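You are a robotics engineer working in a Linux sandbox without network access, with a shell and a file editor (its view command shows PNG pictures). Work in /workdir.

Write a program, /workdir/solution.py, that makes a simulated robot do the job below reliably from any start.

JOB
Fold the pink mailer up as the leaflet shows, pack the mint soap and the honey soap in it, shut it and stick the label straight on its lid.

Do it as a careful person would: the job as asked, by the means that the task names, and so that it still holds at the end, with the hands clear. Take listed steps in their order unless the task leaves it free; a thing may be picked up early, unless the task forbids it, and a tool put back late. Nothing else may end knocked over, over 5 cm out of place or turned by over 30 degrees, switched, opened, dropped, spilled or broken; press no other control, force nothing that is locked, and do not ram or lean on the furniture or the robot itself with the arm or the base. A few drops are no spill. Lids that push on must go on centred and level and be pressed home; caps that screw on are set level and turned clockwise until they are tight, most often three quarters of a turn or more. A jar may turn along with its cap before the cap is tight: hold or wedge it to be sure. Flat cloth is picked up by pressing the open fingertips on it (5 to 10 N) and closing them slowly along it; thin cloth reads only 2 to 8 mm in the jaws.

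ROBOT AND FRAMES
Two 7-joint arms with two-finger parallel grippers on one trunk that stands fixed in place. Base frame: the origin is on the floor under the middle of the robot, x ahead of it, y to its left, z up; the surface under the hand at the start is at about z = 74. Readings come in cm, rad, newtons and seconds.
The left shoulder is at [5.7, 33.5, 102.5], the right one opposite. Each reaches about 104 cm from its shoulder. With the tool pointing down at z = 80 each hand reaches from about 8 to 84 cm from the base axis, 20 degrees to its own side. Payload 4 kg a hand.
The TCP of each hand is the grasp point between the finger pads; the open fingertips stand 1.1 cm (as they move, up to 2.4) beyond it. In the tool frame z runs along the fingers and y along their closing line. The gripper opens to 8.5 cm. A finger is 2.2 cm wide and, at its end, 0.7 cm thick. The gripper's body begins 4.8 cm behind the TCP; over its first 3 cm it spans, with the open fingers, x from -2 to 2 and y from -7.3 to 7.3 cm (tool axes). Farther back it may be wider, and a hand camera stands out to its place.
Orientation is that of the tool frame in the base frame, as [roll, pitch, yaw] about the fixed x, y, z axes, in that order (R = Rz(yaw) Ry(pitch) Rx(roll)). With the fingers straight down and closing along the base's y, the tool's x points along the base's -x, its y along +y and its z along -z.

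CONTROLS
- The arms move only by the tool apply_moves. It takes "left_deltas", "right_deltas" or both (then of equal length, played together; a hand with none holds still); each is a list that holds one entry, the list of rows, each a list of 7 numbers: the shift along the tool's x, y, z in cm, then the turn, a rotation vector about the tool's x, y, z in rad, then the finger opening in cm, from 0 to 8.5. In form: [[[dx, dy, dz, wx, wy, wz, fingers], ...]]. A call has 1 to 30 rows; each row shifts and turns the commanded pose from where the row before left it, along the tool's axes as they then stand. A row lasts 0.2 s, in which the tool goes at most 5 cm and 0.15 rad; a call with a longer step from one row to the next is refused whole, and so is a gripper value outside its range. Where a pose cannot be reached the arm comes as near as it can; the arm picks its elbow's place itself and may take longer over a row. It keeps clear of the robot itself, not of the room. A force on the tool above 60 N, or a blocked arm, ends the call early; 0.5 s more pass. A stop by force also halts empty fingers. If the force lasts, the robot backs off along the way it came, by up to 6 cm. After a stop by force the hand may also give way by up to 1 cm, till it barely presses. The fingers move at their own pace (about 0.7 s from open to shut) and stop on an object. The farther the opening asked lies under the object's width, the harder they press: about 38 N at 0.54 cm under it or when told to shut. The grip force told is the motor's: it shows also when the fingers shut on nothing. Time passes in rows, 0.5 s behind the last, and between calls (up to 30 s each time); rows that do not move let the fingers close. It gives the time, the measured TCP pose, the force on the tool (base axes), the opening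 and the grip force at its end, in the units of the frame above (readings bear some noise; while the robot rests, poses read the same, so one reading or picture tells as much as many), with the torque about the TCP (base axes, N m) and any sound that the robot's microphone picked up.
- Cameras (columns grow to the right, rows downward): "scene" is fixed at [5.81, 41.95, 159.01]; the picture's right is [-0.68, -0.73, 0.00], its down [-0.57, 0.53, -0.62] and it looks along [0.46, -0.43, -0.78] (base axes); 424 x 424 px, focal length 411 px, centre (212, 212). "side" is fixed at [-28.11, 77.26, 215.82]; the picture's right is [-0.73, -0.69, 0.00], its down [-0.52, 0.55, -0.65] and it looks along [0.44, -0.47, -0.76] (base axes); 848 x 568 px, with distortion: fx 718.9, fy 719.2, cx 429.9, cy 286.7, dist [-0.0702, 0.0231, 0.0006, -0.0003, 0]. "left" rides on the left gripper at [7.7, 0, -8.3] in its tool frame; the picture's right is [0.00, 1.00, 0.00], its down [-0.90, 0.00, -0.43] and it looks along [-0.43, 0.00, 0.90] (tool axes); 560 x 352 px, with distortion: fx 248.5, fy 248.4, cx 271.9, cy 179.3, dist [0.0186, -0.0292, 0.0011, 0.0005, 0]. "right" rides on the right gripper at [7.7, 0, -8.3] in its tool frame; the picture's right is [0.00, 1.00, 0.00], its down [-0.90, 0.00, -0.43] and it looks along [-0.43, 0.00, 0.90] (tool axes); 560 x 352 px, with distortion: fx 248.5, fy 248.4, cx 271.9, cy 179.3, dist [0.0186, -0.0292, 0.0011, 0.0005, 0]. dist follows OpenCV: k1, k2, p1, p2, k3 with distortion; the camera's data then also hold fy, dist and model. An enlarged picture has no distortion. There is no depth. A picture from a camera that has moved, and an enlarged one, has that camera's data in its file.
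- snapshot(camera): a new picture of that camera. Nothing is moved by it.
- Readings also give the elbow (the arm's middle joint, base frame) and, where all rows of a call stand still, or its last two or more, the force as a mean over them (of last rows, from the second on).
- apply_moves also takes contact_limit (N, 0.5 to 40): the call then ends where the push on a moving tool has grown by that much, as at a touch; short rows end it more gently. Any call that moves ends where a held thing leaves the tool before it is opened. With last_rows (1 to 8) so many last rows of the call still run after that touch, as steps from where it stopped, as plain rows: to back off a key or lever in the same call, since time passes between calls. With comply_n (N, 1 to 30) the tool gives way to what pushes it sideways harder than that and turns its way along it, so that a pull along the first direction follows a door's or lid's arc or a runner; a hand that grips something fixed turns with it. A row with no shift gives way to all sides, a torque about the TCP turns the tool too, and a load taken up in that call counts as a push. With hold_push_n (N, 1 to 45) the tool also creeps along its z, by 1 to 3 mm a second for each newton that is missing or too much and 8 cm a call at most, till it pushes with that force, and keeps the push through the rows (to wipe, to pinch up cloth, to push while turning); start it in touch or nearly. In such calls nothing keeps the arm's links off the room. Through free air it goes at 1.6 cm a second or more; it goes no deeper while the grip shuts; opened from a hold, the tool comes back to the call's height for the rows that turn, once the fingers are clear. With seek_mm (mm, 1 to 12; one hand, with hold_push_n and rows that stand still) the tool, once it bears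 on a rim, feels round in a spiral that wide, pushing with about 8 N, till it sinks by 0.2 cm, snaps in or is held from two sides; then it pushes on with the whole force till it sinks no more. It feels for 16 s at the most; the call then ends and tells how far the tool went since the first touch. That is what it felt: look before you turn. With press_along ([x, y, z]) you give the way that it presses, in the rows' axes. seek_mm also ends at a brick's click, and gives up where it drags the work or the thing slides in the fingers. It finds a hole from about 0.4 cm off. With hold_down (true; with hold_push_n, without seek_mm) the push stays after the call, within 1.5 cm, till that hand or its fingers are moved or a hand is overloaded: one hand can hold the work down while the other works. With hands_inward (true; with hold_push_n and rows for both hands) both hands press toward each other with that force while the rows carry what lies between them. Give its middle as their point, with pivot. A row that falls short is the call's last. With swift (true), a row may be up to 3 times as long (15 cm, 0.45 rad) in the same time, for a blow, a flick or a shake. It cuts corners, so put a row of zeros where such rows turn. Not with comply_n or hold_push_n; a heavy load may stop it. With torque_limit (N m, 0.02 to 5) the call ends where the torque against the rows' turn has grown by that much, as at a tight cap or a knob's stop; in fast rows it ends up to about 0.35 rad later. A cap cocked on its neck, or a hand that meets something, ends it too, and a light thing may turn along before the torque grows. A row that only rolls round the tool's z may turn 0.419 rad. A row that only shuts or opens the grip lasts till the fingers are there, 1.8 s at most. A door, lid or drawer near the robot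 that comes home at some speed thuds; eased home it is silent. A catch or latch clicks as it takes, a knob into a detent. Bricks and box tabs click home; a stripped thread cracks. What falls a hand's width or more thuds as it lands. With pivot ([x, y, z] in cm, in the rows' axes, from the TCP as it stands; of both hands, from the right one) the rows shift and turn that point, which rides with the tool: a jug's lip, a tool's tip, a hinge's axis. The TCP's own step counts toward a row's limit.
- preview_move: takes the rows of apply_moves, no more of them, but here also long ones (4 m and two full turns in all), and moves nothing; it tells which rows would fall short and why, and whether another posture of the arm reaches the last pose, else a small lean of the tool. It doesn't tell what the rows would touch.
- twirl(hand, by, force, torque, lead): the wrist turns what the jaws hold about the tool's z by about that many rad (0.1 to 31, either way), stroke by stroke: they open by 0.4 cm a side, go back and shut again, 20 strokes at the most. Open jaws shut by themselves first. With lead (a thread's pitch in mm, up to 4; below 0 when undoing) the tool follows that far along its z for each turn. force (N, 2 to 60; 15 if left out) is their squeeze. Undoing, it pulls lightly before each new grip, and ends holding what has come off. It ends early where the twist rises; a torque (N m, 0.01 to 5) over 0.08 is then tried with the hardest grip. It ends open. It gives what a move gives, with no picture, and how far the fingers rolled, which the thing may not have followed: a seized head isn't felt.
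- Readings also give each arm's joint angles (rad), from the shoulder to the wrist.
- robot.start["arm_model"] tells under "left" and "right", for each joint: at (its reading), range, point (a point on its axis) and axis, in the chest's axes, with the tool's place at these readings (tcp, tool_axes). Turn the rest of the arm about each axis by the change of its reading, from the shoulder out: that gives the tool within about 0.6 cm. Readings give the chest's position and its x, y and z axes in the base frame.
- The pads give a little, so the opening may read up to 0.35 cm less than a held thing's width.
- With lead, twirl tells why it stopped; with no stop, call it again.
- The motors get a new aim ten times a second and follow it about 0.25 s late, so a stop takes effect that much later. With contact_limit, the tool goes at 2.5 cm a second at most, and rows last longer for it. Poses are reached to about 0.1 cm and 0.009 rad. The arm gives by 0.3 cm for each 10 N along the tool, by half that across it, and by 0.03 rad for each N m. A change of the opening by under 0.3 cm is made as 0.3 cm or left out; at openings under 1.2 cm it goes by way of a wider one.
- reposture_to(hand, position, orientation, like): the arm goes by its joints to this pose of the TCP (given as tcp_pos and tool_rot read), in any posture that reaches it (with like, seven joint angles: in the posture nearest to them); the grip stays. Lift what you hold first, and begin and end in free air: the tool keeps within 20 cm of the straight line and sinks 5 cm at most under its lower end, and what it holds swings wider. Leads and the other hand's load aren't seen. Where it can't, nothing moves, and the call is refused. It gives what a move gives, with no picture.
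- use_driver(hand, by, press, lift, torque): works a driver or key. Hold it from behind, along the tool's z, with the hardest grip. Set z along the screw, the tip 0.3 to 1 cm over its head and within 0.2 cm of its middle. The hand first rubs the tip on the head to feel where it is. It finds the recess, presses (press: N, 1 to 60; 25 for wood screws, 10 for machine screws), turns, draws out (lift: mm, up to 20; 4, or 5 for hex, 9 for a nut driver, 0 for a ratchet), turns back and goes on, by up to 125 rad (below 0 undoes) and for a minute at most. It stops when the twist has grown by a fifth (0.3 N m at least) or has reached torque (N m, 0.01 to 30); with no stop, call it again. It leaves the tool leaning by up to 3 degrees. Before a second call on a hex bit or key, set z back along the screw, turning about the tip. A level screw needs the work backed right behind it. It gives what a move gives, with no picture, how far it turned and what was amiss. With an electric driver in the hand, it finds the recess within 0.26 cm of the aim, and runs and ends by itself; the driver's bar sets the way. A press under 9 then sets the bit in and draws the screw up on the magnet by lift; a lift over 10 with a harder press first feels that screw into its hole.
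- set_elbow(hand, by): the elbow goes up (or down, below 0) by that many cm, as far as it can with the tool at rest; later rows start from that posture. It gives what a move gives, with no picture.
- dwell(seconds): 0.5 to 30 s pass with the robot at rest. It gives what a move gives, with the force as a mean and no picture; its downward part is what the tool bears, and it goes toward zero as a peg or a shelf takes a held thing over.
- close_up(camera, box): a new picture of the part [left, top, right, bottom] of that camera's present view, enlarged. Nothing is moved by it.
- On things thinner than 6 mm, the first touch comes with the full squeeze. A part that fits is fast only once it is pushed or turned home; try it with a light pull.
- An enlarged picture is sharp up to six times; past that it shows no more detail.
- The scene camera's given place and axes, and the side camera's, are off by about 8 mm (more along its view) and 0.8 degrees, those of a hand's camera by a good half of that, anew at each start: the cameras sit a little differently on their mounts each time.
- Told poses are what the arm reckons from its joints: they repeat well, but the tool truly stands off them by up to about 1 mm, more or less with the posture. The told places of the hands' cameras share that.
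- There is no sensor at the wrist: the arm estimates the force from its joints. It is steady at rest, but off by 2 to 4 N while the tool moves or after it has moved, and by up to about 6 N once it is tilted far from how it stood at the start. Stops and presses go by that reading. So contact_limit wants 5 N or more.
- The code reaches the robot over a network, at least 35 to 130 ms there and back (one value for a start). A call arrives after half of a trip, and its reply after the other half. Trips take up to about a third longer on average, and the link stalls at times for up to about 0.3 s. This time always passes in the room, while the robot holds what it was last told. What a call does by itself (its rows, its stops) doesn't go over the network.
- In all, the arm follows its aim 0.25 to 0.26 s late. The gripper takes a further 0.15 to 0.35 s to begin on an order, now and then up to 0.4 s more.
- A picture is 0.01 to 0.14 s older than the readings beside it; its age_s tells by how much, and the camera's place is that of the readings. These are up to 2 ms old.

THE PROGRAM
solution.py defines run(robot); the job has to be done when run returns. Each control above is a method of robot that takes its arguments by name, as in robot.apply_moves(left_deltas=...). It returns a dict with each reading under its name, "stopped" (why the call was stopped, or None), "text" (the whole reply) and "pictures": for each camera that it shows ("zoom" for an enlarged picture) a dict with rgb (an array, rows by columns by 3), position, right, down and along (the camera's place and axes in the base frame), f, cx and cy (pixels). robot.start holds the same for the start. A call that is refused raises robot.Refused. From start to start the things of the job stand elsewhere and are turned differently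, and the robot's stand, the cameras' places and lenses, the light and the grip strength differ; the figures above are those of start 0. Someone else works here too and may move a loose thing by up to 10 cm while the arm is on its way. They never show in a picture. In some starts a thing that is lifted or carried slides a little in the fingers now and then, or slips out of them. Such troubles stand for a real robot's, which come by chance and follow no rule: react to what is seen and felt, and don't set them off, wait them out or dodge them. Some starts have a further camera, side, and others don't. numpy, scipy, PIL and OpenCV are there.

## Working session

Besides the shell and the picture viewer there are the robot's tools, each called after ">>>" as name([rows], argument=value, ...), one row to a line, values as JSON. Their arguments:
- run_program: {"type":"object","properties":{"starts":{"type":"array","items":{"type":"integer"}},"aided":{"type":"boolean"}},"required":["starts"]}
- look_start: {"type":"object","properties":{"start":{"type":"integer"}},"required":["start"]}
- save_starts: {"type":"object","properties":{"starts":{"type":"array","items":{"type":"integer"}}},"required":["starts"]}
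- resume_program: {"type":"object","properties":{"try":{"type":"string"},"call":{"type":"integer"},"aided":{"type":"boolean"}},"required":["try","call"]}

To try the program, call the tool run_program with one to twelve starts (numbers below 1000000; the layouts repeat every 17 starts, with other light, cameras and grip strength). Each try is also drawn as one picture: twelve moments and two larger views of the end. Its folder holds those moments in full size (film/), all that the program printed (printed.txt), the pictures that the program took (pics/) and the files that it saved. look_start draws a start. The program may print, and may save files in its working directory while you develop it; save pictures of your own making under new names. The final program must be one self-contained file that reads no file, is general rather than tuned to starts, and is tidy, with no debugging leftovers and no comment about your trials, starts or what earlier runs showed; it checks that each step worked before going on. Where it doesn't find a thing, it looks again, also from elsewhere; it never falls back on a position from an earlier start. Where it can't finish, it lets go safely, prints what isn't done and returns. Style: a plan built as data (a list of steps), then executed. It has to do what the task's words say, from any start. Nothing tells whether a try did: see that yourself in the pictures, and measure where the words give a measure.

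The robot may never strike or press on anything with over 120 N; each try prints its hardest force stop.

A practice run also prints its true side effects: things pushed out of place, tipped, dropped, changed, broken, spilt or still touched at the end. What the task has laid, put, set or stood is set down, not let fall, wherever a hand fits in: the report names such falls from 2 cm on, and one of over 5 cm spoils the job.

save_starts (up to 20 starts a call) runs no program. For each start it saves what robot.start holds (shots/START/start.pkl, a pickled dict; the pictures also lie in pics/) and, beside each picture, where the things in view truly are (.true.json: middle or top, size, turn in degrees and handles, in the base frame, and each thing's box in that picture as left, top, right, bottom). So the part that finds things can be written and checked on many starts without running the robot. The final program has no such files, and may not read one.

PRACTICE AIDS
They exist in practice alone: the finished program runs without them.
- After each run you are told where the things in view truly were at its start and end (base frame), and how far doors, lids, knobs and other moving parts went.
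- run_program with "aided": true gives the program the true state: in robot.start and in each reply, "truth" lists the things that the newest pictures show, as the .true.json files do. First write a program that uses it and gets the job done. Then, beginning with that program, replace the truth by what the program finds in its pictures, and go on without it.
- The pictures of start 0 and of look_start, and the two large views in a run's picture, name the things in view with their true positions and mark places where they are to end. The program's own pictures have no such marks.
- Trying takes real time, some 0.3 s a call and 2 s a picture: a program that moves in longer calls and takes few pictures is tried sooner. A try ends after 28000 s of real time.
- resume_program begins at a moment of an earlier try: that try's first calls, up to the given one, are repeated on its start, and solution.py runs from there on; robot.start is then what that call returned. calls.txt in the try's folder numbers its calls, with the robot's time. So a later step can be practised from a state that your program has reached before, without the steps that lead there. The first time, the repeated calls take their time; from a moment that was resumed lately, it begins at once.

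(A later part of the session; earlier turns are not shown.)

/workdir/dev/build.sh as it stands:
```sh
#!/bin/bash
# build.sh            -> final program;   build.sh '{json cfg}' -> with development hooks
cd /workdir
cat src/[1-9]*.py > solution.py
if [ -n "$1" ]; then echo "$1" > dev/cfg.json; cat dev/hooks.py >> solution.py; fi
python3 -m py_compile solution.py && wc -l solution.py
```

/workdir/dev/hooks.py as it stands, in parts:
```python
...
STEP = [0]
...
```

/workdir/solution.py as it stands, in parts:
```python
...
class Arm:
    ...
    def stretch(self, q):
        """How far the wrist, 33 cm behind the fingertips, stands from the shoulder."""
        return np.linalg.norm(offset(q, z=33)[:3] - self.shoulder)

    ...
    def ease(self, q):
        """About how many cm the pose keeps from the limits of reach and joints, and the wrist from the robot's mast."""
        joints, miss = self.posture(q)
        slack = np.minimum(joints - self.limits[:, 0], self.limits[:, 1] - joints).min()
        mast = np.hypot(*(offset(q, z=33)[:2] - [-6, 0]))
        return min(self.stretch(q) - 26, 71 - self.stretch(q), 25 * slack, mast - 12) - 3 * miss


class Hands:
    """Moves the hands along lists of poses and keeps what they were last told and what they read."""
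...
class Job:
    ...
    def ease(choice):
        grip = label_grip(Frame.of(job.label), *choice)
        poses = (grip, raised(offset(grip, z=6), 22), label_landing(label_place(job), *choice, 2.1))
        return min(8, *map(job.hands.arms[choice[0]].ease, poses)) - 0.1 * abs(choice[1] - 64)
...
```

View /workdir/runs/064_start109/film.png

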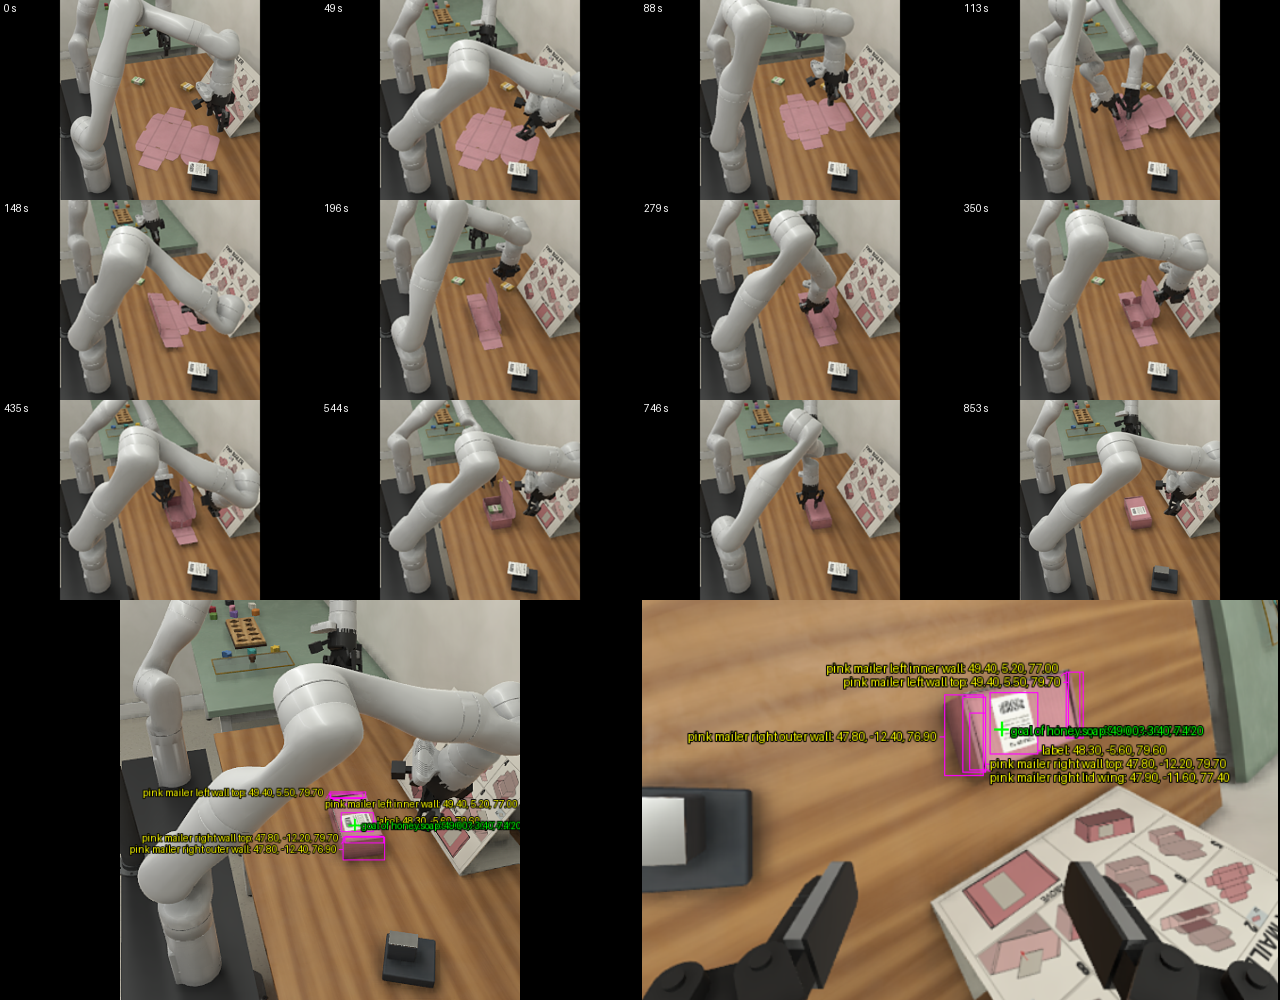

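>>> run_program(starts=[114,115,116,117,118,123])

```text
start 114: the program ran to its end; ended at 864 s after 461 calls; force stops 0; side effects: none; picture: runs/065_start114/film.png
truly, at the start (base frame, cm): pink mailer middle [50.7, 1.3, 74.1], turned 178.0 degrees; mint soap middle [51.0, 21.1, 75.0], turned -113.0 degrees; pink mailer inside top [50.7, 0.9, 74.2], turned 178.0 degrees; honey soap middle [63.9, 22.3, 75.0], turned -167.0 degrees; label middle [58.9, -34.9, 81.5], turned -92.0 degrees; pink mailer tuck flap middle [50.0, -21.2, 74.1], turned to -0.0 degrees (shut 90.0, open 0.0); pink mailer lid middle [50.2, -14.0, 74.1], turned to -0.0 degrees (shut 90.0, open 0.0); pink mailer left lid wing middle [60.5, -14.4, 74.1], turned to 0.0 degrees (shut 90.0, open 0.0); pink mailer right lid wing middle [39.9, -13.7, 74.1], turned to 0.0 degrees (shut 90.0, open 0.0); pink mailer back wall middle [50.4, -6.4, 74.1], turned to -0.0 degrees (shut 90.0, open 0.0); pink mailer front wall middle [50.9, 9.0, 74.1], turned to 0.0 degrees (shut 90.0, open 0.0); label stand middle [62.4, -35.0, 77.7], turned -92.0 degrees; pink mailer left back ear middle [61.4, -6.5, 74.1], turned to 0.0 degrees (shut 90.0, open 0.0); pink mailer right back ear middle [39.5, -5.9, 74.1], turned to 0.0 degrees (shut 90.0, open 0.0); pink mailer right front ear middle [39.9, 9.2, 74.1], turned to -0.0 degrees (shut 90.0, open 0.0); pink mailer left front ear middle [61.9, 8.5, 74.1], turned to -0.0 degrees (shut 90.0, open 0.0)
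truly, at the end (base frame, cm): pink mailer middle [48.7, 1.0, 74.1], turned -90.0 degrees; mint soap middle [49.0, 5.5, 75.2], turned 178.0 degrees; pink mailer inside top [49.1, 1.0, 74.2], turned -90.0 degrees; label middle [48.5, -1.3, 79.6], turned -91.0 degrees; pink mailer left wall top middle [48.7, 9.9, 79.7], turned to 89.1 degrees (shut 90.0, open 0.0); pink mailer right wall top middle [48.7, -7.9, 79.7], turned to 88.5 degrees (shut 90.0, open 0.0); pink mailer left outer wall middle [48.7, 10.1, 76.9], turned to 89.5 degrees (shut 90.0, open 0.0); pink mailer left lid wing middle [48.7, 9.3, 77.4], turned to 89.0 degrees (shut 90.0, open 0.0); pink mailer right outer wall middle [48.7, -8.1, 76.9], turned to 89.5 degrees (shut 90.0, open 0.0); pink mailer right lid wing middle [48.8, -7.3, 77.4], turned to 89.0 degrees (shut 90.0, open 0.0); pink mailer left back ear middle [51.5, 9.9, 76.7], turned to 89.4 degrees (shut 90.0, open 0.0); pink mailer right back ear middle [51.5, -7.9, 76.7], turned to 89.4 degrees (shut 90.0, open 0.0); pink mailer left inner wall middle [48.7, 9.6, 77.0], turned to 90.2 degrees (shut 90.0, open 0.0); pink mailer right inner wall middle [48.7, -7.6, 77.0], turned to 90.7 degrees (shut 90.0, open 0.0); label stand middle [62.4, -35.0, 77.7], turned -92.0 degrees; pink mailer left front ear middle [45.9, 9.8, 76.7], turned to 89.4 degrees (shut 90.0, open 0.0)
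truly, parts that move: pink mailer tuck flap turns from 90 (shut) to 0 (open) degrees: -0 at the start, -0 to 112.8 on the way, 88 at the end; pink mailer lid turns from 90 (shut) to 0 (open) degrees: -0 at the start, -2.8 to 91.5 on the way, 91.5 at the end; pink mailer left lid wing turns from 90 (shut) to 0 (open) degrees: 0 at the start, -0.5 to 165.4 on the way, 89 at the end; pink mailer right lid wing turns from 90 (shut) to 0 (open) degrees: 0 at the start, 0 to 166.2 on the way, 89 at the end; pink mailer back wall turns from 90 (shut) to 0 (open) degrees: -0 at the start, -0.1 to 150.6 on the way, 91 at the end; pink mailer front wall turns from 90 (shut) to 0 (open) degrees: 0 at the start, 0 to 141.4 on the way, 89.4 at the end; pink mailer left back ear turns from 90 (shut) to 0 (open) degrees: 0 at the start, -24.2 to 156.2 on the way, 89.4 at the end; pink mailer right back ear turns from 90 (shut) to 0 (open) degrees: 0 at the start, -24.2 to 157.4 on the way, 89.4 at the end
The mailer is folded, packed, shut and labelled.

start 115: the program ran to its end; ended at 1015 s after 529 calls; force stops 1, the hardest at 60 N; side effects: none; picture: runs/065_start115/film.png
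truly, at the start (base frame, cm): pink mailer middle [45.2, 0.6, 74.1], turned -23.0 degrees; mint soap middle [37.2, 32.9, 75.0], turned -110.0 degrees; pink mailer inside top [45.4, 1.0, 74.2], turned -23.0 degrees; honey soap middle [59.7, 40.5, 75.0], turned 107.0 degrees; label middle [41.8, -31.9, 81.5], turned -79.0 degrees; pink mailer front wall middle [42.2, -6.4, 74.1], turned to 0.0 degrees (shut 90.0, open 0.0); pink mailer right front ear middle [52.3, -10.6, 74.1], turned to -0.0 degrees (shut 90.0, open 0.0); pink mailer left lid wing middle [41.7, 18.8, 74.1], turned to 0.0 degrees (shut 90.0, open 0.0); pink mailer tuck flap middle [54.1, 21.4, 74.1], turned to -0.0 degrees (shut 90.0, open 0.0); pink mailer right outer wall middle [56.2, -4.1, 74.1], turned to -0.0 degrees (shut 90.0, open 0.0); label stand middle [45.2, -31.2, 77.7], turned -79.0 degrees; pink mailer left front ear middle [32.2, -2.0, 74.1], turned to -0.0 degrees (shut 90.0, open 0.0); pink mailer right wall top middle [58.9, -5.3, 74.1], turned to -0.0 degrees (shut 90.0, open 0.0); pink mailer lid middle [51.2, 14.7, 74.1], turned to -0.0 degrees (shut 90.0, open 0.0); pink mailer right inner wall middle [61.7, -6.4, 74.1], turned to -0.0 degrees (shut 90.0, open 0.0); pink mailer left back ear middle [38.1, 11.8, 74.1], turned to 0.0 degrees (shut 90.0, open 0.0)
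truly, at the end (base frame, cm): pink mailer middle [48.4, 4.5, 74.1], turned -92.0 degrees; mint soap middle [49.0, 9.1, 75.2], turned -8.0 degrees; pink mailer inside top [48.8, 4.5, 74.2], turned -92.0 degrees; honey soap middle [48.4, 2.5, 75.2], turned 177.0 degrees; label middle [48.2, 2.4, 79.6], turned -94.0 degrees; pink mailer left wall top middle [48.7, 13.4, 79.7], turned to 88.8 degrees (shut 90.0, open 0.0); pink mailer right wall top middle [48.0, -4.3, 79.7], turned to 88.5 degrees (shut 90.0, open 0.0); label stand middle [45.2, -31.2, 77.7], turned -79.0 degrees; pink mailer left outer wall middle [48.8, 13.6, 76.9], turned to 89.5 degrees (shut 90.0, open 0.0); pink mailer left lid wing middle [48.7, 12.8, 77.4], turned to 89.0 degrees (shut 90.0, open 0.0); pink mailer right outer wall middle [48.0, -4.6, 76.9], turned to 89.5 degrees (shut 90.0, open 0.0); pink mailer right lid wing middle [48.0, -3.7, 77.4], turned to 89.0 degrees (shut 90.0, open 0.0); pink mailer right back ear middle [50.7, -4.4, 76.7], turned to 89.4 degrees (shut 90.0, open 0.0); pink mailer left inner wall middle [48.7, 13.1, 77.0], turned to 90.5 degrees (shut 90.0, open 0.0); pink mailer left back ear middle [51.5, 13.3, 76.7], turned to 89.4 degrees (shut 90.0, open 0.0); pink mailer right inner wall middle [48.0, -4.0, 77.0], turned to 90.8 degrees (shut 90.0, open 0.0)
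truly, parts that move: pink mailer front wall turns from 90 (shut) to 0 (open) degrees: 0 at the start, 0 to 141.5 on the way, 89.4 at the end; pink mailer right front ear turns from 90 (shut) to 0 (open) degrees: -0 at the start, -7.7 to 158.9 on the way, 89.4 at the end; pink mailer left lid wing turns from 90 (shut) to 0 (open) degrees: 0 at the start, -0.5 to 172 on the way, 89 at the end; pink mailer tuck flap turns from 90 (shut) to 0 (open) degrees: -0 at the start, -0 to 114.4 on the way, 88 at the end; pink mailer right outer wall turns from 90 (shut) to 0 (open) degrees: -0 at the start, -0 to 90.3 on the way, 89.5 at the end; pink mailer left front ear turns from 90 (shut) to 0 (open) degrees: -0 at the start, -7.7 to 162 on the way, 89.4 at the end; pink mailer right wall top turns from 90 (shut) to 0 (open) degrees: -0 at the start, -0 to 103.1 on the way, 88.5 at the end; pink mailer lid turns from 90 (shut) to 0 (open) degrees: -0 at the start, -2.6 to 91.5 on the way, 91.5 at the end
lay the blank straight: stopped in row 13 (left hand): the force on the tool passed its limit at 60 N (the readings are from after the stop); the commanded pose is now the measured one
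pack the mint soap: the mint soap is not in the hand
The mailer is folded, packed, shut and labelled.

start 116: the program ran to its end; ended at 891 s after 480 calls; force stops 0; side effects: none; picture: runs/065_start116/film.png
truly, at the start (base frame, cm): pink mailer middle [49.8, -8.3, 74.1], turned 76.0 degrees; mint soap middle [42.0, 32.8, 75.0], turned -119.0 degrees; pink mailer inside top [49.4, -8.2, 74.2], turned 76.0 degrees; honey soap middle [31.1, 14.2, 75.0], turned 26.0 degrees; label middle [39.2, -32.6, 81.5], turned -122.0 degrees; pink mailer right inner wall middle [54.2, 9.0, 74.1], turned to -0.0 degrees (shut 90.0, open 0.0); pink mailer right wall top middle [53.5, 6.1, 74.1], turned to -0.0 degrees (shut 90.0, open 0.0); pink mailer right back ear middle [45.2, 4.1, 74.1], turned to 0.0 degrees (shut 90.0, open 0.0); pink mailer right outer wall middle [52.7, 3.2, 74.1], turned to -0.0 degrees (shut 90.0, open 0.0); pink mailer left back ear middle [39.8, -17.1, 74.1], turned to 0.0 degrees (shut 90.0, open 0.0); pink mailer right lid wing middle [37.4, 5.5, 74.1], turned to 0.0 degrees (shut 90.0, open 0.0); pink mailer left outer wall middle [46.8, -19.9, 74.1], turned to -0.0 degrees (shut 90.0, open 0.0); pink mailer left wall top middle [46.1, -22.8, 74.1], turned to -0.0 degrees (shut 90.0, open 0.0); pink mailer left inner wall middle [45.3, -25.7, 74.1], turned to -0.0 degrees (shut 90.0, open 0.0); pink mailer right front ear middle [59.8, 0.4, 74.1], turned to -0.0 degrees (shut 90.0, open 0.0); pink mailer back wall middle [42.3, -6.4, 74.1], turned to -0.0 degrees (shut 90.0, open 0.0)
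truly, at the end (base frame, cm): pink mailer middle [48.1, 1.5, 74.1], turned -90.0 degrees; mint soap middle [48.5, 6.0, 75.2], turned 177.0 degrees; pink mailer inside top [48.5, 1.5, 74.2], turned -90.0 degrees; honey soap middle [48.3, -0.5, 75.2], turned 179.0 degrees; label middle [48.0, -0.7, 79.6], turned -91.0 degrees; pink mailer left wall top middle [48.2, 10.4, 79.7], turned to 88.2 degrees (shut 90.0, open 0.0); pink mailer right wall top middle [48.1, -7.4, 79.7], turned to 87.9 degrees (shut 90.0, open 0.0); pink mailer left outer wall middle [48.2, 10.6, 76.9], turned to 89.5 degrees (shut 90.0, open 0.0); pink mailer left lid wing middle [48.2, 9.7, 77.4], turned to 89.6 degrees (shut 90.0, open 0.0); pink mailer right outer wall middle [48.1, -7.6, 76.9], turned to 89.5 degrees (shut 90.0, open 0.0); label stand middle [42.2, -34.5, 77.7], turned -122.0 degrees; pink mailer right lid wing middle [48.1, -6.8, 77.4], turned to 89.0 degrees (shut 90.0, open 0.0); pink mailer left back ear middle [50.9, 10.3, 76.7], turned to 89.4 degrees (shut 90.0, open 0.0); pink mailer right back ear middle [50.8, -7.4, 76.7], turned to 89.4 degrees (shut 90.0, open 0.0); pink mailer left inner wall middle [48.2, 10.1, 77.0], turned to 91.0 degrees (shut 90.0, open 0.0); pink mailer right inner wall middle [48.1, -7.1, 77.0], turned to 91.3 degrees (shut 90.0, open 0.0)
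truly, parts that move: pink mailer right inner wall turns from 90 (shut) to 0 (open) degrees: -0 at the start, -0 to 107 on the way, 91.3 at the end; pink mailer right wall top turns from 90 (shut) to 0 (open) degrees: -0 at the start, -0 to 103 on the way, 87.9 at the end; pink mailer right back ear turns from 90 (shut) to 0 (open) degrees: 0 at the start, -23.6 to 155.9 on the way, 89.4 at the end; pink mailer right outer wall turns from 90 (shut) to 0 (open) degrees: -0 at the start, -0 to 90.4 on the way, 89.5 at the end; pink mailer left back ear turns from 90 (shut) to 0 (open) degrees: 0 at the start, -23.6 to 156.4 on the way, 89.4 at the end; pink mailer right lid wing turns from 90 (shut) to 0 (open) degrees: 0 at the start, 0 to 166.3 on the way, 89 at the end; pink mailer left outer wall turns from 90 (shut) to 0 (open) degrees: -0 at the start, -0.1 to 90.4 on the way, 89.5 at the end; pink mailer left wall top turns from 90 (shut) to 0 (open) degrees: -0 at the start, -0 to 103.3 on the way, 88.2 at the end
The mailer is folded, packed, shut and labelled.

start 117: the program ran to its end; ended at 918 s after 495 calls; force stops 0; side effects: none; picture: runs/065_start117/film.png
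truly, at the start (base frame, cm): pink mailer middle [51.6, 0.8, 74.1], turned 80.0 degrees; mint soap middle [42.3, 26.6, 75.0], turned 62.0 degrees; pink mailer inside top [51.3, 0.9, 74.2], turned 80.0 degrees; honey soap middle [32.5, 27.8, 75.0], turned 88.0 degrees; label middle [36.2, -31.2, 81.5], turned -100.0 degrees; pink mailer left inner wall middle [48.5, -16.8, 74.1], turned to -0.0 degrees (shut 90.0, open 0.0); pink mailer left wall top middle [49.0, -13.9, 74.1], turned to -0.0 degrees (shut 90.0, open 0.0); pink mailer right inner wall middle [54.8, 18.4, 74.1], turned to -0.0 degrees (shut 90.0, open 0.0); pink mailer left outer wall middle [49.6, -10.9, 74.1], turned to -0.0 degrees (shut 90.0, open 0.0); pink mailer right wall top middle [54.3, 15.5, 74.1], turned to -0.0 degrees (shut 90.0, open 0.0); label stand middle [39.7, -31.8, 77.7], turned -100.0 degrees; pink mailer left front ear middle [57.1, -11.3, 74.1], turned to -0.0 degrees (shut 90.0, open 0.0); pink mailer right back ear middle [46.2, 12.9, 74.1], turned to 0.0 degrees (shut 90.0, open 0.0); pink mailer right outer wall middle [53.7, 12.5, 74.1], turned to -0.0 degrees (shut 90.0, open 0.0); pink mailer left back ear middle [42.3, -8.7, 74.1], turned to 0.0 degrees (shut 90.0, open 0.0); pink mailer right lid wing middle [38.3, 13.7, 74.1], turned to 0.0 degrees (shut 90.0, open 0.0)
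truly, at the end (base frame, cm): pink mailer middle [48.3, 4.2, 74.1], turned -88.0 degrees; mint soap middle [48.5, 8.5, 75.2], turned -1.0 degrees; pink mailer inside top [48.7, 4.2, 74.2], turned -88.0 degrees; honey soap middle [48.7, 1.9, 75.2], turned 2.0 degrees; label middle [48.1, 1.9, 79.6], turned -89.0 degrees; pink mailer left wall top middle [47.9, 13.0, 79.7], turned to 88.0 degrees (shut 90.0, open 0.0); pink mailer right wall top middle [48.6, -4.7, 79.7], turned to 88.3 degrees (shut 90.0, open 0.0); pink mailer left outer wall middle [47.9, 13.3, 76.9], turned to 89.5 degrees (shut 90.0, open 0.0); pink mailer left lid wing middle [48.0, 12.4, 77.4], turned to 89.0 degrees (shut 90.0, open 0.0); pink mailer left back ear middle [50.7, 13.1, 76.7], turned to 89.4 degrees (shut 90.0, open 0.0); pink mailer right outer wall middle [48.6, -4.9, 76.9], turned to 89.5 degrees (shut 90.0, open 0.0); pink mailer left inner wall middle [48.0, 12.7, 77.0], turned to 91.3 degrees (shut 90.0, open 0.0); pink mailer right lid wing middle [48.6, -4.1, 77.4], turned to 89.0 degrees (shut 90.0, open 0.0); pink mailer right inner wall middle [48.6, -4.4, 77.0], turned to 90.9 degrees (shut 90.0, open 0.0); pink mailer left front ear middle [45.1, 12.9, 76.7], turned to 89.4 degrees (shut 90.0, open 0.0); pink mailer right front ear middle [45.8, -4.8, 76.7], turned to 89.4 degrees (shut 90.0, open 0.0)
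truly, parts that move: pink mailer left inner wall turns from 90 (shut) to 0 (open) degrees: -0 at the start, -0 to 106.4 on the way, 91.3 at the end; pink mailer left wall top turns from 90 (shut) to 0 (open) degrees: -0 at the start, -0 to 102.9 on the way, 88 at the end; pink mailer right inner wall turns from 90 (shut) to 0 (open) degrees: -0 at the start, -0 to 106.5 on the way, 90.9 at the end; pink mailer left outer wall turns from 90 (shut) to 0 (open) degrees: -0 at the start, -0.1 to 90.4 on the way, 89.5 at the end; pink mailer right wall top turns from 90 (shut) to 0 (open) degrees: -0 at the start, -0 to 103.3 on the way, 88.3 at the end; pink mailer left front ear turns from 90 (shut) to 0 (open) degrees: -0 at the start, -8.1 to 160 on the way, 89.4 at the end; pink mailer right back ear turns from 90 (shut) to 0 (open) degrees: 0 at the start, -22.3 to 154.6 on the way, 89.4 at the end; pink mailer right outer wall turns from 90 (shut) to 0 (open) degrees: -0 at the start, -0 to 90.4 on the way, 89.5 at the end
The mailer is folded, packed, shut and labelled.

start 118: the program ran to its end; ended at 841 s after 436 calls; force stops 0; side effects: none; picture: runs/065_start118/film.png
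truly, at the start (base frame, cm): pink mailer middle [33.2, -3.3, 74.1], turned -92.0 degrees; mint soap middle [42.5, 30.4, 75.0], turned 71.0 degrees; pink mailer inside top [33.6, -3.3, 74.2], turned -92.0 degrees; honey soap middle [54.8, 16.2, 75.0], turned 30.0 degrees; label middle [43.1, -35.7, 81.5], turned -75.0 degrees; pink mailer right back ear middle [40.3, -14.5, 74.1], turned to 0.0 degrees (shut 90.0, open 0.0); pink mailer right lid wing middle [48.2, -14.2, 74.1], turned to 0.0 degrees (shut 90.0, open 0.0); pink mailer right outer wall middle [32.8, -15.2, 74.1], turned to -0.0 degrees (shut 90.0, open 0.0); pink mailer right wall top middle [32.7, -18.2, 74.1], turned to -0.0 degrees (shut 90.0, open 0.0); pink mailer left lid wing middle [49.0, 6.4, 74.1], turned to 0.0 degrees (shut 90.0, open 0.0); pink mailer right inner wall middle [32.6, -21.2, 74.1], turned to -0.0 degrees (shut 90.0, open 0.0); pink mailer back wall middle [40.9, -3.6, 74.1], turned to -0.0 degrees (shut 90.0, open 0.0); pink mailer lid middle [48.5, -3.9, 74.1], turned to -0.0 degrees (shut 90.0, open 0.0); pink mailer left back ear middle [41.2, 7.4, 74.1], turned to 0.0 degrees (shut 90.0, open 0.0); pink mailer left inner wall middle [33.9, 14.6, 74.1], turned to -0.0 degrees (shut 90.0, open 0.0); label stand middle [46.4, -34.8, 77.7], turned -75.0 degrees
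truly, at the end (base frame, cm): pink mailer middle [48.8, 1.2, 74.1], turned -92.0 degrees; mint soap middle [49.1, 5.8, 75.2], turned -4.0 degrees; pink mailer inside top [49.2, 1.2, 74.2], turned -92.0 degrees; honey soap middle [48.9, -0.8, 75.2], turned -2.0 degrees; label middle [48.7, -0.9, 79.6], turned -94.0 degrees; pink mailer left wall top middle [49.0, 10.1, 79.7], turned to 88.3 degrees (shut 90.0, open 0.0); pink mailer right wall top middle [48.5, -7.7, 79.7], turned to 88.2 degrees (shut 90.0, open 0.0); label stand middle [46.4, -34.8, 77.7], turned -75.0 degrees; pink mailer left outer wall middle [49.0, 10.3, 76.9], turned to 89.5 degrees (shut 90.0, open 0.0); pink mailer left lid wing middle [49.0, 9.5, 77.4], turned to 89.0 degrees (shut 90.0, open 0.0); pink mailer right outer wall middle [48.5, -7.9, 76.9], turned to 89.5 degrees (shut 90.0, open 0.0); pink mailer right lid wing middle [48.5, -7.1, 77.4], turned to 89.0 degrees (shut 90.0, open 0.0); pink mailer left back ear middle [51.7, 10.0, 76.7], turned to 89.4 degrees (shut 90.0, open 0.0); pink mailer left inner wall middle [49.0, 9.8, 77.0], turned to 90.9 degrees (shut 90.0, open 0.0); pink mailer right back ear middle [51.2, -7.8, 76.7], turned to 89.4 degrees (shut 90.0, open 0.0); pink mailer right inner wall middle [48.5, -7.4, 77.0], turned to 91.0 degrees (shut 90.0, open 0.0)
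truly, parts that move: pink mailer right back ear turns from 90 (shut) to 0 (open) degrees: 0 at the start, -22.6 to 156.5 on the way, 89.4 at the end; pink mailer right lid wing turns from 90 (shut) to 0 (open) degrees: 0 at the start, 0 to 166.6 on the way, 89 at the end; pink mailer right outer wall turns from 90 (shut) to 0 (open) degrees: -0 at the start, -0 to 90.2 on the way, 89.5 at the end; pink mailer right wall top turns from 90 (shut) to 0 (open) degrees: -0 at the start, -0 to 102.7 on the way, 88.2 at the end; pink mailer left lid wing turns from 90 (shut) to 0 (open) degrees: 0 at the start, -0.5 to 165.3 on the way, 89 at the end; pink mailer right inner wall turns from 90 (shut) to 0 (open) degrees: -0 at the start, -0 to 106.8 on the way, 91 at the end; pink mailer back wall turns from 90 (shut) to 0 (open) degrees: -0 at the start, -0 to 150.1 on the way, 91 at the end; pink mailer lid turns from 90 (shut) to 0 (open) degrees: -0 at the start, -2.8 to 91.5 on the way, 91.5 at the end
The mailer is folded, packed, shut and labelled.

start 123: the program ran to its end; ended at 979 s after 511 calls; force stops 0; side effects: none; picture: runs/065_start123/film.png
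truly, at the start (base frame, cm): pink mailer middle [53.1, 21.2, 74.1], turned 106.0 degrees; mint soap middle [39.8, 38.9, 75.0], turned -98.0 degrees; pink mailer inside top [52.7, 21.1, 74.2], turned 106.0 degrees; honey soap middle [66.7, 44.3, 75.0], turned -5.0 degrees; label middle [42.0, -29.4, 81.5], turned -68.0 degrees; pink mailer left lid wing middle [41.3, 6.9, 74.1], turned to 0.0 degrees (shut 90.0, open 0.0); pink mailer right inner wall middle [48.1, 38.3, 74.1], turned to -0.0 degrees (shut 90.0, open 0.0); pink mailer right wall top middle [48.9, 35.5, 74.1], turned to -0.0 degrees (shut 90.0, open 0.0); pink mailer right front ear middle [57.3, 33.8, 74.1], turned to -0.0 degrees (shut 90.0, open 0.0); pink mailer right outer wall middle [49.8, 32.6, 74.1], turned to -0.0 degrees (shut 90.0, open 0.0); pink mailer left back ear middle [49.0, 8.5, 74.1], turned to 0.0 degrees (shut 90.0, open 0.0); pink mailer tuck flap middle [31.5, 14.8, 74.1], turned to -0.0 degrees (shut 90.0, open 0.0); pink mailer lid middle [38.4, 16.9, 74.1], turned to -0.0 degrees (shut 90.0, open 0.0); pink mailer right back ear middle [42.8, 29.6, 74.1], turned to 0.0 degrees (shut 90.0, open 0.0); pink mailer back wall middle [45.7, 19.0, 74.1], turned to -0.0 degrees (shut 90.0, open 0.0); pink mailer left wall top middle [57.3, 6.8, 74.1], turned to -0.0 degrees (shut 90.0, open 0.0)
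truly, at the end (base frame, cm): pink mailer middle [48.6, 7.7, 74.1], turned -90.0 degrees; mint soap middle [49.0, 12.3, 75.2], turned 178.0 degrees; pink mailer inside top [49.0, 7.7, 74.2], turned -90.0 degrees; honey soap middle [48.8, 5.7, 75.2], turned 0.0 degrees; label middle [48.3, 5.6, 79.6], turned -91.0 degrees; pink mailer right wall top middle [48.6, -1.1, 79.7], turned to 88.2 degrees (shut 90.0, open 0.0); pink mailer left wall top middle [48.5, 16.6, 79.7], turned to 87.9 degrees (shut 90.0, open 0.0); label stand middle [45.3, -28.1, 77.7], turned -68.0 degrees; pink mailer right outer wall middle [48.6, -1.4, 76.9], turned to 89.5 degrees (shut 90.0, open 0.0); pink mailer right lid wing middle [48.6, -0.5, 77.4], turned to 89.0 degrees (shut 90.0, open 0.0); pink mailer left outer wall middle [48.5, 16.8, 76.9], turned to 89.5 degrees (shut 90.0, open 0.0); pink mailer left lid wing middle [48.5, 16.0, 77.4], turned to 89.0 degrees (shut 90.0, open 0.0); pink mailer right back ear middle [51.3, -1.1, 76.7], turned to 89.4 degrees (shut 90.0, open 0.0); pink mailer right inner wall middle [48.6, -0.8, 77.0], turned to 91.0 degrees (shut 90.0, open 0.0); pink mailer left back ear middle [51.2, 16.6, 76.7], turned to 89.4 degrees (shut 90.0, open 0.0); pink mailer left inner wall middle [48.5, 16.3, 77.0], turned to 91.4 degrees (shut 90.0, open 0.0)
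truly, parts that move: pink mailer left lid wing turns from 90 (shut) to 0 (open) degrees: 0 at the start, -0.3 to 164.9 on the way, 89 at the end; pink mailer right inner wall turns from 90 (shut) to 0 (open) degrees: -0 at the start, -0 to 106.4 on the way, 91 at the end; pink mailer right wall top turns from 90 (shut) to 0 (open) degrees: -0 at the start, -0 to 101.6 on the way, 88.2 at the end; pink mailer right front ear turns from 90 (shut) to 0 (open) degrees: -0 at the start, -6.9 to 159.1 on the way, 89.4 at the end; pink mailer right outer wall turns from 90 (shut) to 0 (open) degrees: -0 at the start, -0 to 90.4 on the way, 89.5 at the end; pink mailer left back ear turns from 90 (shut) to 0 (open) degrees: 0 at the start, -22.9 to 155.4 on the way, 89.4 at the end; pink mailer tuck flap turns from 90 (shut) to 0 (open) degrees: -0 at the start, -0 to 112.9 on the way, 88 at the end; pink mailer lid turns from 90 (shut) to 0 (open) degrees: -0 at the start, -2.9 to 91.5 on the way, 91.5 at the end
The mailer is folded, packed, shut and labelled.
```

```bash
cd /workdir; ls runs/065_start114/pics | grep png | tr '\n' ' ' | cut -c1-3000; echo; ls runs/065_start114/film; sed -n 1,75p runs/065_start115/calls.txt | awk '{printf "%s:%s:%s ", $1,$2,substr($4,1,5) substr($5,1,1)}'; echo; ls runs/065_start115/pics | grep png | head -32 | tr '\n' ' '; ls runs/065_start115/film | tr '\n' ' '
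```

```text
000_left.png 000_right.png 000_scene.png 000_side.png 005_left.png 006_right.png 008_left.png 009_right.png 012_left.png 013_right.png 016_left.png 020_left.png 033_left.png 035_left.png 039_left.png 051_left.png 056_left.png 057_right.png 065_left.png 066_right.png 077_left.png 078_right.png 086_left.png 087_right.png 098_left.png 099_right.png 107_left.png 108_right.png 133_left.png 134_right.png 141_left.png 142_right.png 164_left.png 165_right.png 169_left.png 170_right.png 182_left.png 183_right.png 184_left.png 185_right.png 190_left.png 191_right.png 216_left.png 217_right.png 222_left.png 223_right.png 248_left.png 249_right.png 254_left.png 255_right.png 286_left.png 287_right.png 292_left.png 293_right.png 320_left.png 321_right.png 323_left.png 326_left.png 331_left.png 332_right.png 339_left.png 340_right.png 341_left.png 342_right.png 344_left.png 348_left.png 353_left.png 354_right.png 360_left.png 361_right.png 362_left.png 363_right.png 367_left.png 368_right.png 387_left.png 388_right.png 393_left.png 394_right.png 409_left.png 410_right.png 415_left.png 416_right.png 436_left.png 437_right.png 441_left.png 442_right.png 452_left.png 453_right.png 455_right.png 459_right.png 466_right.png 468_right.png 472_right.png 477_right.png 488_left.png 489_right.png 490_left.png 491_right.png 495_left.png 496_right.png 510_left.png 511_right.png 512_left.png 513_right.png 

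00_0s.png
01_45s.png
02_67s.png
03_110s.png
04_158s.png
05_206s.png
06_289s.png
07_359s.png
08_496s.png
09_682s.png
10_762s.png
11_864s.png
1:7.5:repos 2:10.1:repos 3:11.2:apply 4:11.2:snaps 5:11.4:snaps 6:14.8:apply 7:14.8:snaps 8:14.9:snaps 9:18.3:apply 10:18.3:snaps 11:18.4:snaps 12:33.9:repos 13:34.0:snaps 14:45.1:repos 15:46.6:apply 16:46.7:snaps 17:47.9:apply 18:49.1:apply 19:50.5:apply 20:52.1:apply 21:53.1:apply 22:54.2:apply 23:55.4:apply 24:56.3:apply 25:58.5:apply 26:68.3:repos 27:68.3:snaps 28:69.6:repos 29:69.6:snaps 30:80.7:repos 31:82.2:apply 32:82.2:snaps 33:83.4:apply 34:84.7:apply 35:86.0:apply 36:88.0:apply 37:89.1:apply 38:90.2:apply 39:91.2:apply 40:92.9:apply 41:102.7:repos 42:102.7:snaps 43:104.4:repos 44:113.2:repos 45:113.3:snaps 46:113.3:snaps 47:114.9:apply 48:119.5:repos 49:121.0:apply 50:123.1:repos 51:125.0:apply 52:125.0:snaps 53:125.1:snaps 54:126.5:apply 55:127.9:apply 56:130.8:apply 57:131.6:apply 58:132.5:apply 59:133.2:apply 60:134.3:apply 61:136.3:apply 62:140.0:repos 63:142.3:apply 64:145.0:repos 65:145.0:snaps 66:145.1:snaps 67:146.7:apply 68:151.0:repos 69:152.5:apply 70:154.5:repos 71:156.4:apply 72:156.5:snaps 73:156.6:snaps 74:157.9:apply 75:159.3:apply 
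000_left.png 000_right.png 000_scene.png 000_side.png 005_left.png 006_right.png 009_left.png 010_right.png 012_left.png 013_right.png 016_left.png 020_left.png 034_left.png 036_left.png 040_left.png 053_left.png 057_left.png 058_right.png 065_left.png 066_right.png 081_left.png 082_right.png 089_left.png 090_right.png 101_left.png 102_right.png 109_left.png 110_right.png 121_left.png 122_right.png 129_left.png 130_right.png 00_0s.png 01_45s.png 02_91s.png 03_127s.png 04_180s.png 05_226s.png 06_328s.png 07_408s.png 08_565s.png 09_705s.png 10_921s.png 11_1015s.png 
```

```bash
cd /workdir && python3 - <<'EOF'
from PIL import Image, ImageDraw
fs=['runs/065_start114/pics/362_left.png','runs/065_start114/pics/409_left.png','runs/065_start114/pics/436_left.png',
    'runs/065_start115/pics/057_left.png','runs/065_start115/pics/065_left.png','runs/065_start115/pics/081_left.png']
W,H=480,302
m=Image.new('RGB',(W*3,H*2))
for i,f in enumerate(fs):
    im=Image.open(f).convert('RGB').resize((W,H)); ImageDraw.Draw(im).text((4,4),f[9:],fill=(255,255,0)); m.paste(im,(W*(i%3),H*(i//3)))
m.save('pics/m.png')
EOF
```

```text
(no output)
```

View /workdir/pics/m.png

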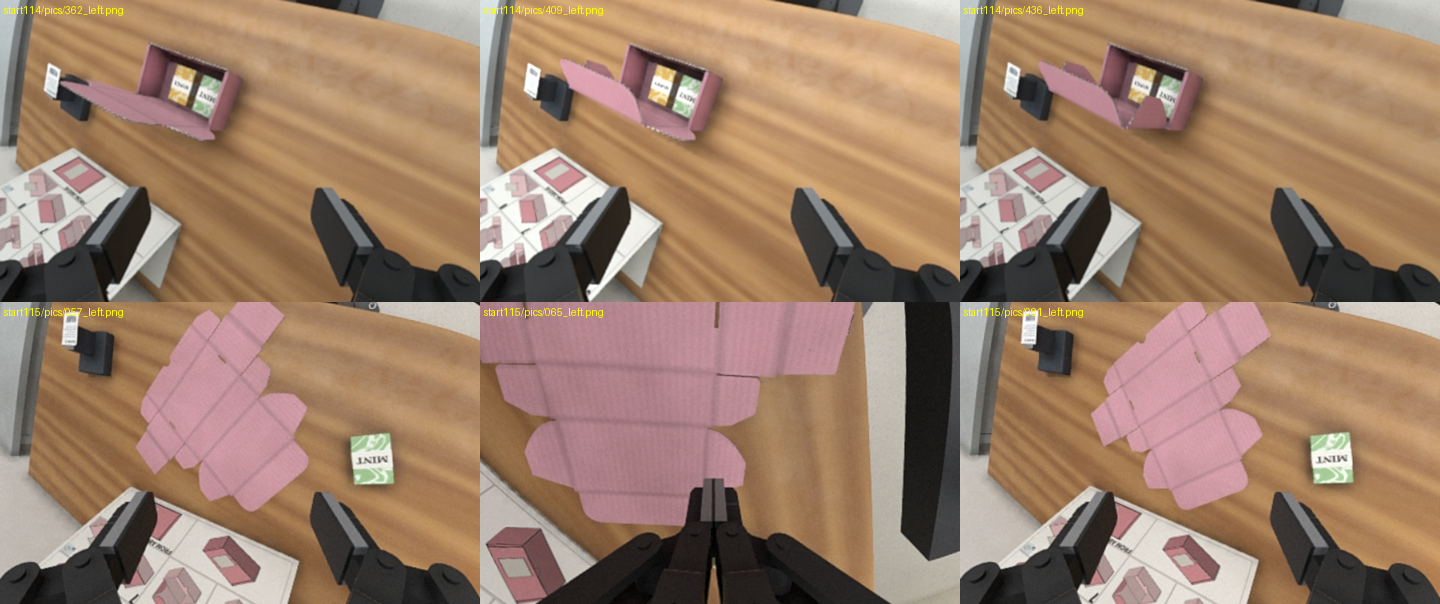

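```bash
cd /workdir; dev/build.sh '{"last":3}' && cat >> solution.py <<'EOF'

_mv = Hands.move
def mv(self, side, way, other=None, step=4.0, most_turn=8.2, settle=0):
    if STEP[0] == 3 and step == 1.5 and other is not None:
        rows = self.rows({side: np.atleast_2d(way), -side: np.atleast_2d(other)}, step, most_turn)
        for i in range(1, len(rows[side]), 2):
            try: _mv(self, side, rows[side][i:i + 2], rows[-side][i:i + 2], step, most_turn)
            finally:
                r = self.reading
                print(i, 'aim', rows[side][min(i + 1, len(rows[side]) - 1)][:4], 'F', np.array(r['left_wrist_force']).round(), 'j', np.round(r['left_joint angles'], 1), 'elb', np.round(r['left_elbow']), 'st %.0f ease %.1f' % (self.arms[side].stretch(self.aim[side]), self.arms[side].ease(self.aim[side])))
    else: _mv(self, side, way, other, step, most_turn, settle)
Hands.move = mv
EOF
```

```text
1655 solution.py
```

>>> run_program(starts=[115], aided=true)

```text
start 115: the program ran to its end; ended at 144 s after 77 calls; force stops 0; side effects: none; picture: runs/066_start115/film.png
truly, at the start (base frame, cm): pink mailer middle [45.2, 0.6, 74.1], turned -23.0 degrees; mint soap middle [37.2, 32.9, 75.0], turned -110.0 degrees; pink mailer inside top [45.4, 1.0, 74.2], turned -23.0 degrees; honey soap middle [59.7, 40.5, 75.0], turned 107.0 degrees; label middle [41.8, -31.9, 81.5], turned -79.0 degrees; pink mailer front wall middle [42.2, -6.4, 74.1], turned to 0.0 degrees (shut 90.0, open 0.0); pink mailer right front ear middle [52.3, -10.6, 74.1], turned to -0.0 degrees (shut 90.0, open 0.0); pink mailer left lid wing middle [41.7, 18.8, 74.1], turned to 0.0 degrees (shut 90.0, open 0.0); pink mailer tuck flap middle [54.1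, 21.4, 74.1], turned to -0.0 degrees (shut 90.0, open 0.0); pink mailer right outer wall middle [56.2, -4.1, 74.1], turned to -0.0 degrees (shut 90.0, open 0.0); label stand middle [45.2, -31.2, 77.7], turned -79.0 degrees; pink mailer left front ear middle [32.2, -2.0, 74.1], turned to -0.0 degrees (shut 90.0, open 0.0); pink mailer right wall top middle [58.9, -5.3, 74.1], turned to -0.0 degrees (shut 90.0, open 0.0); pink mailer lid middle [51.2, 14.7, 74.1], turned to -0.0 degrees (shut 90.0, open 0.0); pink mailer right inner wall middle [61.7, -6.4, 74.1], turned to -0.0 degrees (shut 90.0, open 0.0); pink mailer left back ear middle [38.1, 11.8, 74.1], turned to 0.0 degrees (shut 90.0, open 0.0)
truly, at the end (base frame, cm): pink mailer middle [39.8, 4.8, 74.1], turned -88.0 degrees; mint soap middle [44.0, 33.4, 75.0], turned -150.0 degrees; pink mailer inside top [40.2, 4.8, 74.2], turned -88.0 degrees; honey soap middle [59.7, 40.5, 75.0], turned 107.0 degrees; label middle [41.8, -31.9, 81.5], turned -79.0 degrees; label stand middle [45.2, -31.2, 77.7], turned -79.0 degrees; pink mailer right inner wall middle [40.3, -13.1, 74.1], turned to -0.0 degrees (shut 90.0, open 0.0); pink mailer left inner wall middle [39.2, 22.6, 74.1], turned to 0.0 degrees (shut 90.0, open 0.0); pink mailer right wall top middle [40.3, -10.2, 74.1], turned to 0.0 degrees (shut 90.0, open 0.0); pink mailer left wall top middle [39.3, 19.7, 74.1], turned to 0.0 degrees (shut 90.0, open 0.0); pink mailer left back ear middle [47.0, 16.0, 74.1], turned to -0.0 degrees (shut 90.0, open 0.0); pink mailer right outer wall middle [40.2, -7.1, 74.1], turned to -0.0 degrees (shut 90.0, open 0.0); pink mailer left outer wall middle [39.4, 16.7, 74.1], turned to -0.0 degrees (shut 90.0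, open 0.0); pink mailer right back ear middle [47.7, -6.0, 74.1], turned to 0.1 degrees (shut 90.0, open 0.0); pink mailer left lid wing middle [54.8, 15.6, 74.1], turned to 0.1 degrees (shut 90.0, open 0.0); pink mailer right lid wing middle [55.5, -5.1, 74.1], turned to 0.1 degrees (shut 90.0, open 0.0)
truly, parts that move: pink mailer front wall turns from 90 (shut) to 0 (open) degrees: 0 at the start, 0 to 0.1 on the way, 0 at the end; pink mailer right front ear turns from 90 (shut) to 0 (open) degrees: -0 at the start, -0 to -0 on the way, 0 at the end; pink mailer left lid wing turns from 90 (shut) to 0 (open) degrees: 0 at the start, 0 to 0.1 on the way, 0.1 at the end; pink mailer tuck flap turns from 90 (shut) to 0 (open) degrees: -0 at the start, -0 to -0 on the way, 0 at the end; pink mailer right outer wall turns from 90 (shut) to 0 (open) degrees: -0 at the start, -0 to -0 on the way, -0 at the end; pink mailer left front ear turns from 90 (shut) to 0 (open) degrees: -0 at the start, -0 to 0.1 on the way, 0.1 at the end; pink mailer right wall top turns from 90 (shut) to 0 (open) degrees: -0 at the start, -0 to -0 on the way, 0 at the end; pink mailer lid turns from 90 (shut) to 0 (open) degrees: -0 at the start, -0 to -0 on the way, 0 at the end
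1 aim [  40.8   12.9   73.6 -110. ] F [-1.  7. 14.] j [ 0.2  0.7 -0.5  2.   0.6  0.6  0.8] elb [ 33.  28. 134.] st 40 ease 13.5
3 aim [  40.2   11.    73.6 -110. ] F [ 1.  6. 14.] j [ 0.2  0.7 -0.5  2.   0.6  0.6  0.8] elb [ 33.  27. 134.] st 40 ease 13.9
5 aim [  42.2   12.    73.6 -116.7] F [-8. -2. 16.] j [ 0.2  0.8 -0.5  1.9  0.6  0.6  0.9] elb [ 34.  28. 133.] st 42 ease 14.9
7 aim [  42.9   13.7   73.6 -123.4] F [-3. -4. 12.] j [ 0.1  0.8 -0.5  1.9  0.7  0.6  1.1] elb [ 35.  30. 133.] st 41 ease 14.7
9 aim [  43.5   15.2   73.6 -130. ] F [-3. -7. 15.] j [ 0.1  0.8 -0.6  1.9  0.7  0.6  1.2] elb [ 35.  32. 133.] st 41 ease 14.6
11 aim [  43.7   16.3   73.6 -136.7] F [-1. -4. 11.] j [ 0.   0.8 -0.6  2.   0.7  0.6  1.3] elb [ 35.  34. 132.] st 41 ease 14.4
13 aim [  44.2   16.9   73.6 -143.3] F [-5. -4. 15.] j [-0.   0.8 -0.6  1.9  0.8  0.7  1.4] elb [ 36.  34. 132.] st 41 ease 14.6
15 aim [  45.    17.1   73.6 -150. ] F [-8. -3. 16.] j [-0.1  0.8 -0.7  1.9  0.8  0.7  1.5] elb [ 36.  35. 132.] st 42 ease 15.1
17 aim [  46.    16.9   73.6 -156.6] F [-8. -1. 15.] j [-0.1  0.8 -0.7  1.9  0.8  0.7  1.6] elb [ 37.  36. 131.] st 43 ease 16.0
19 aim [  47.8   15.7   73.6 -166.6] F [-7.  5. 17.] j [-0.1  0.9 -0.8  1.8  0.9  0.8  1.8] elb [ 38.  37. 129.] st 45 ease 17.9
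21 aim [  48.5   15.1   73.6 -170. ] F [-8.  3. 14.] j [-0.1  0.9 -0.8  1.8  0.9  0.8  1.8] elb [ 39.  37. 128.] st 46 ease 18.6
1 aim [  41.4   16.2   73.6 -129.8] F [-1. -2. 14.] j [ 0.1  0.7 -0.4  2.   0.6  0.5  1.3] elb [ 33.  30. 134.] st 39 ease 12.6
3 aim [  42.2   16.8   73.6 -136.6] F [-4.  1. 16.] j [ 0.1  0.7 -0.5  2.   0.6  0.5  1.4] elb [ 34.  31. 134.] st 39 ease 13.0
5 aim [  43.7   16.2   73.6 -143.4] F [-7.  4. 15.] j [ 0.1  0.8 -0.5  2.   0.7  0.6  1.5] elb [ 35.  32. 133.] st 41 ease 14.4
7 aim [  45.4   15.2   73.6 -150.2] F [-4.  3. 15.] j [ 0.1  0.8 -0.6  1.9  0.7  0.7  1.6] elb [ 36.  32. 132.] st 43 ease 16.1
DONE call 77 t144
```

```bash
cd /workdir && cat > solution.py <<'EOF'
def run(robot):
    print(robot.start['text'][:1500])
    print([(t['name'], t['centre'], t.get('yaw')) for t in robot.start.get('truth', []) if t['name'] in ('pink mailer', 'mint soap', 'honey soap')])
    robot.snapshot(camera='scene'); robot.snapshot(camera='side')
EOF
```

```text
(no output)
```

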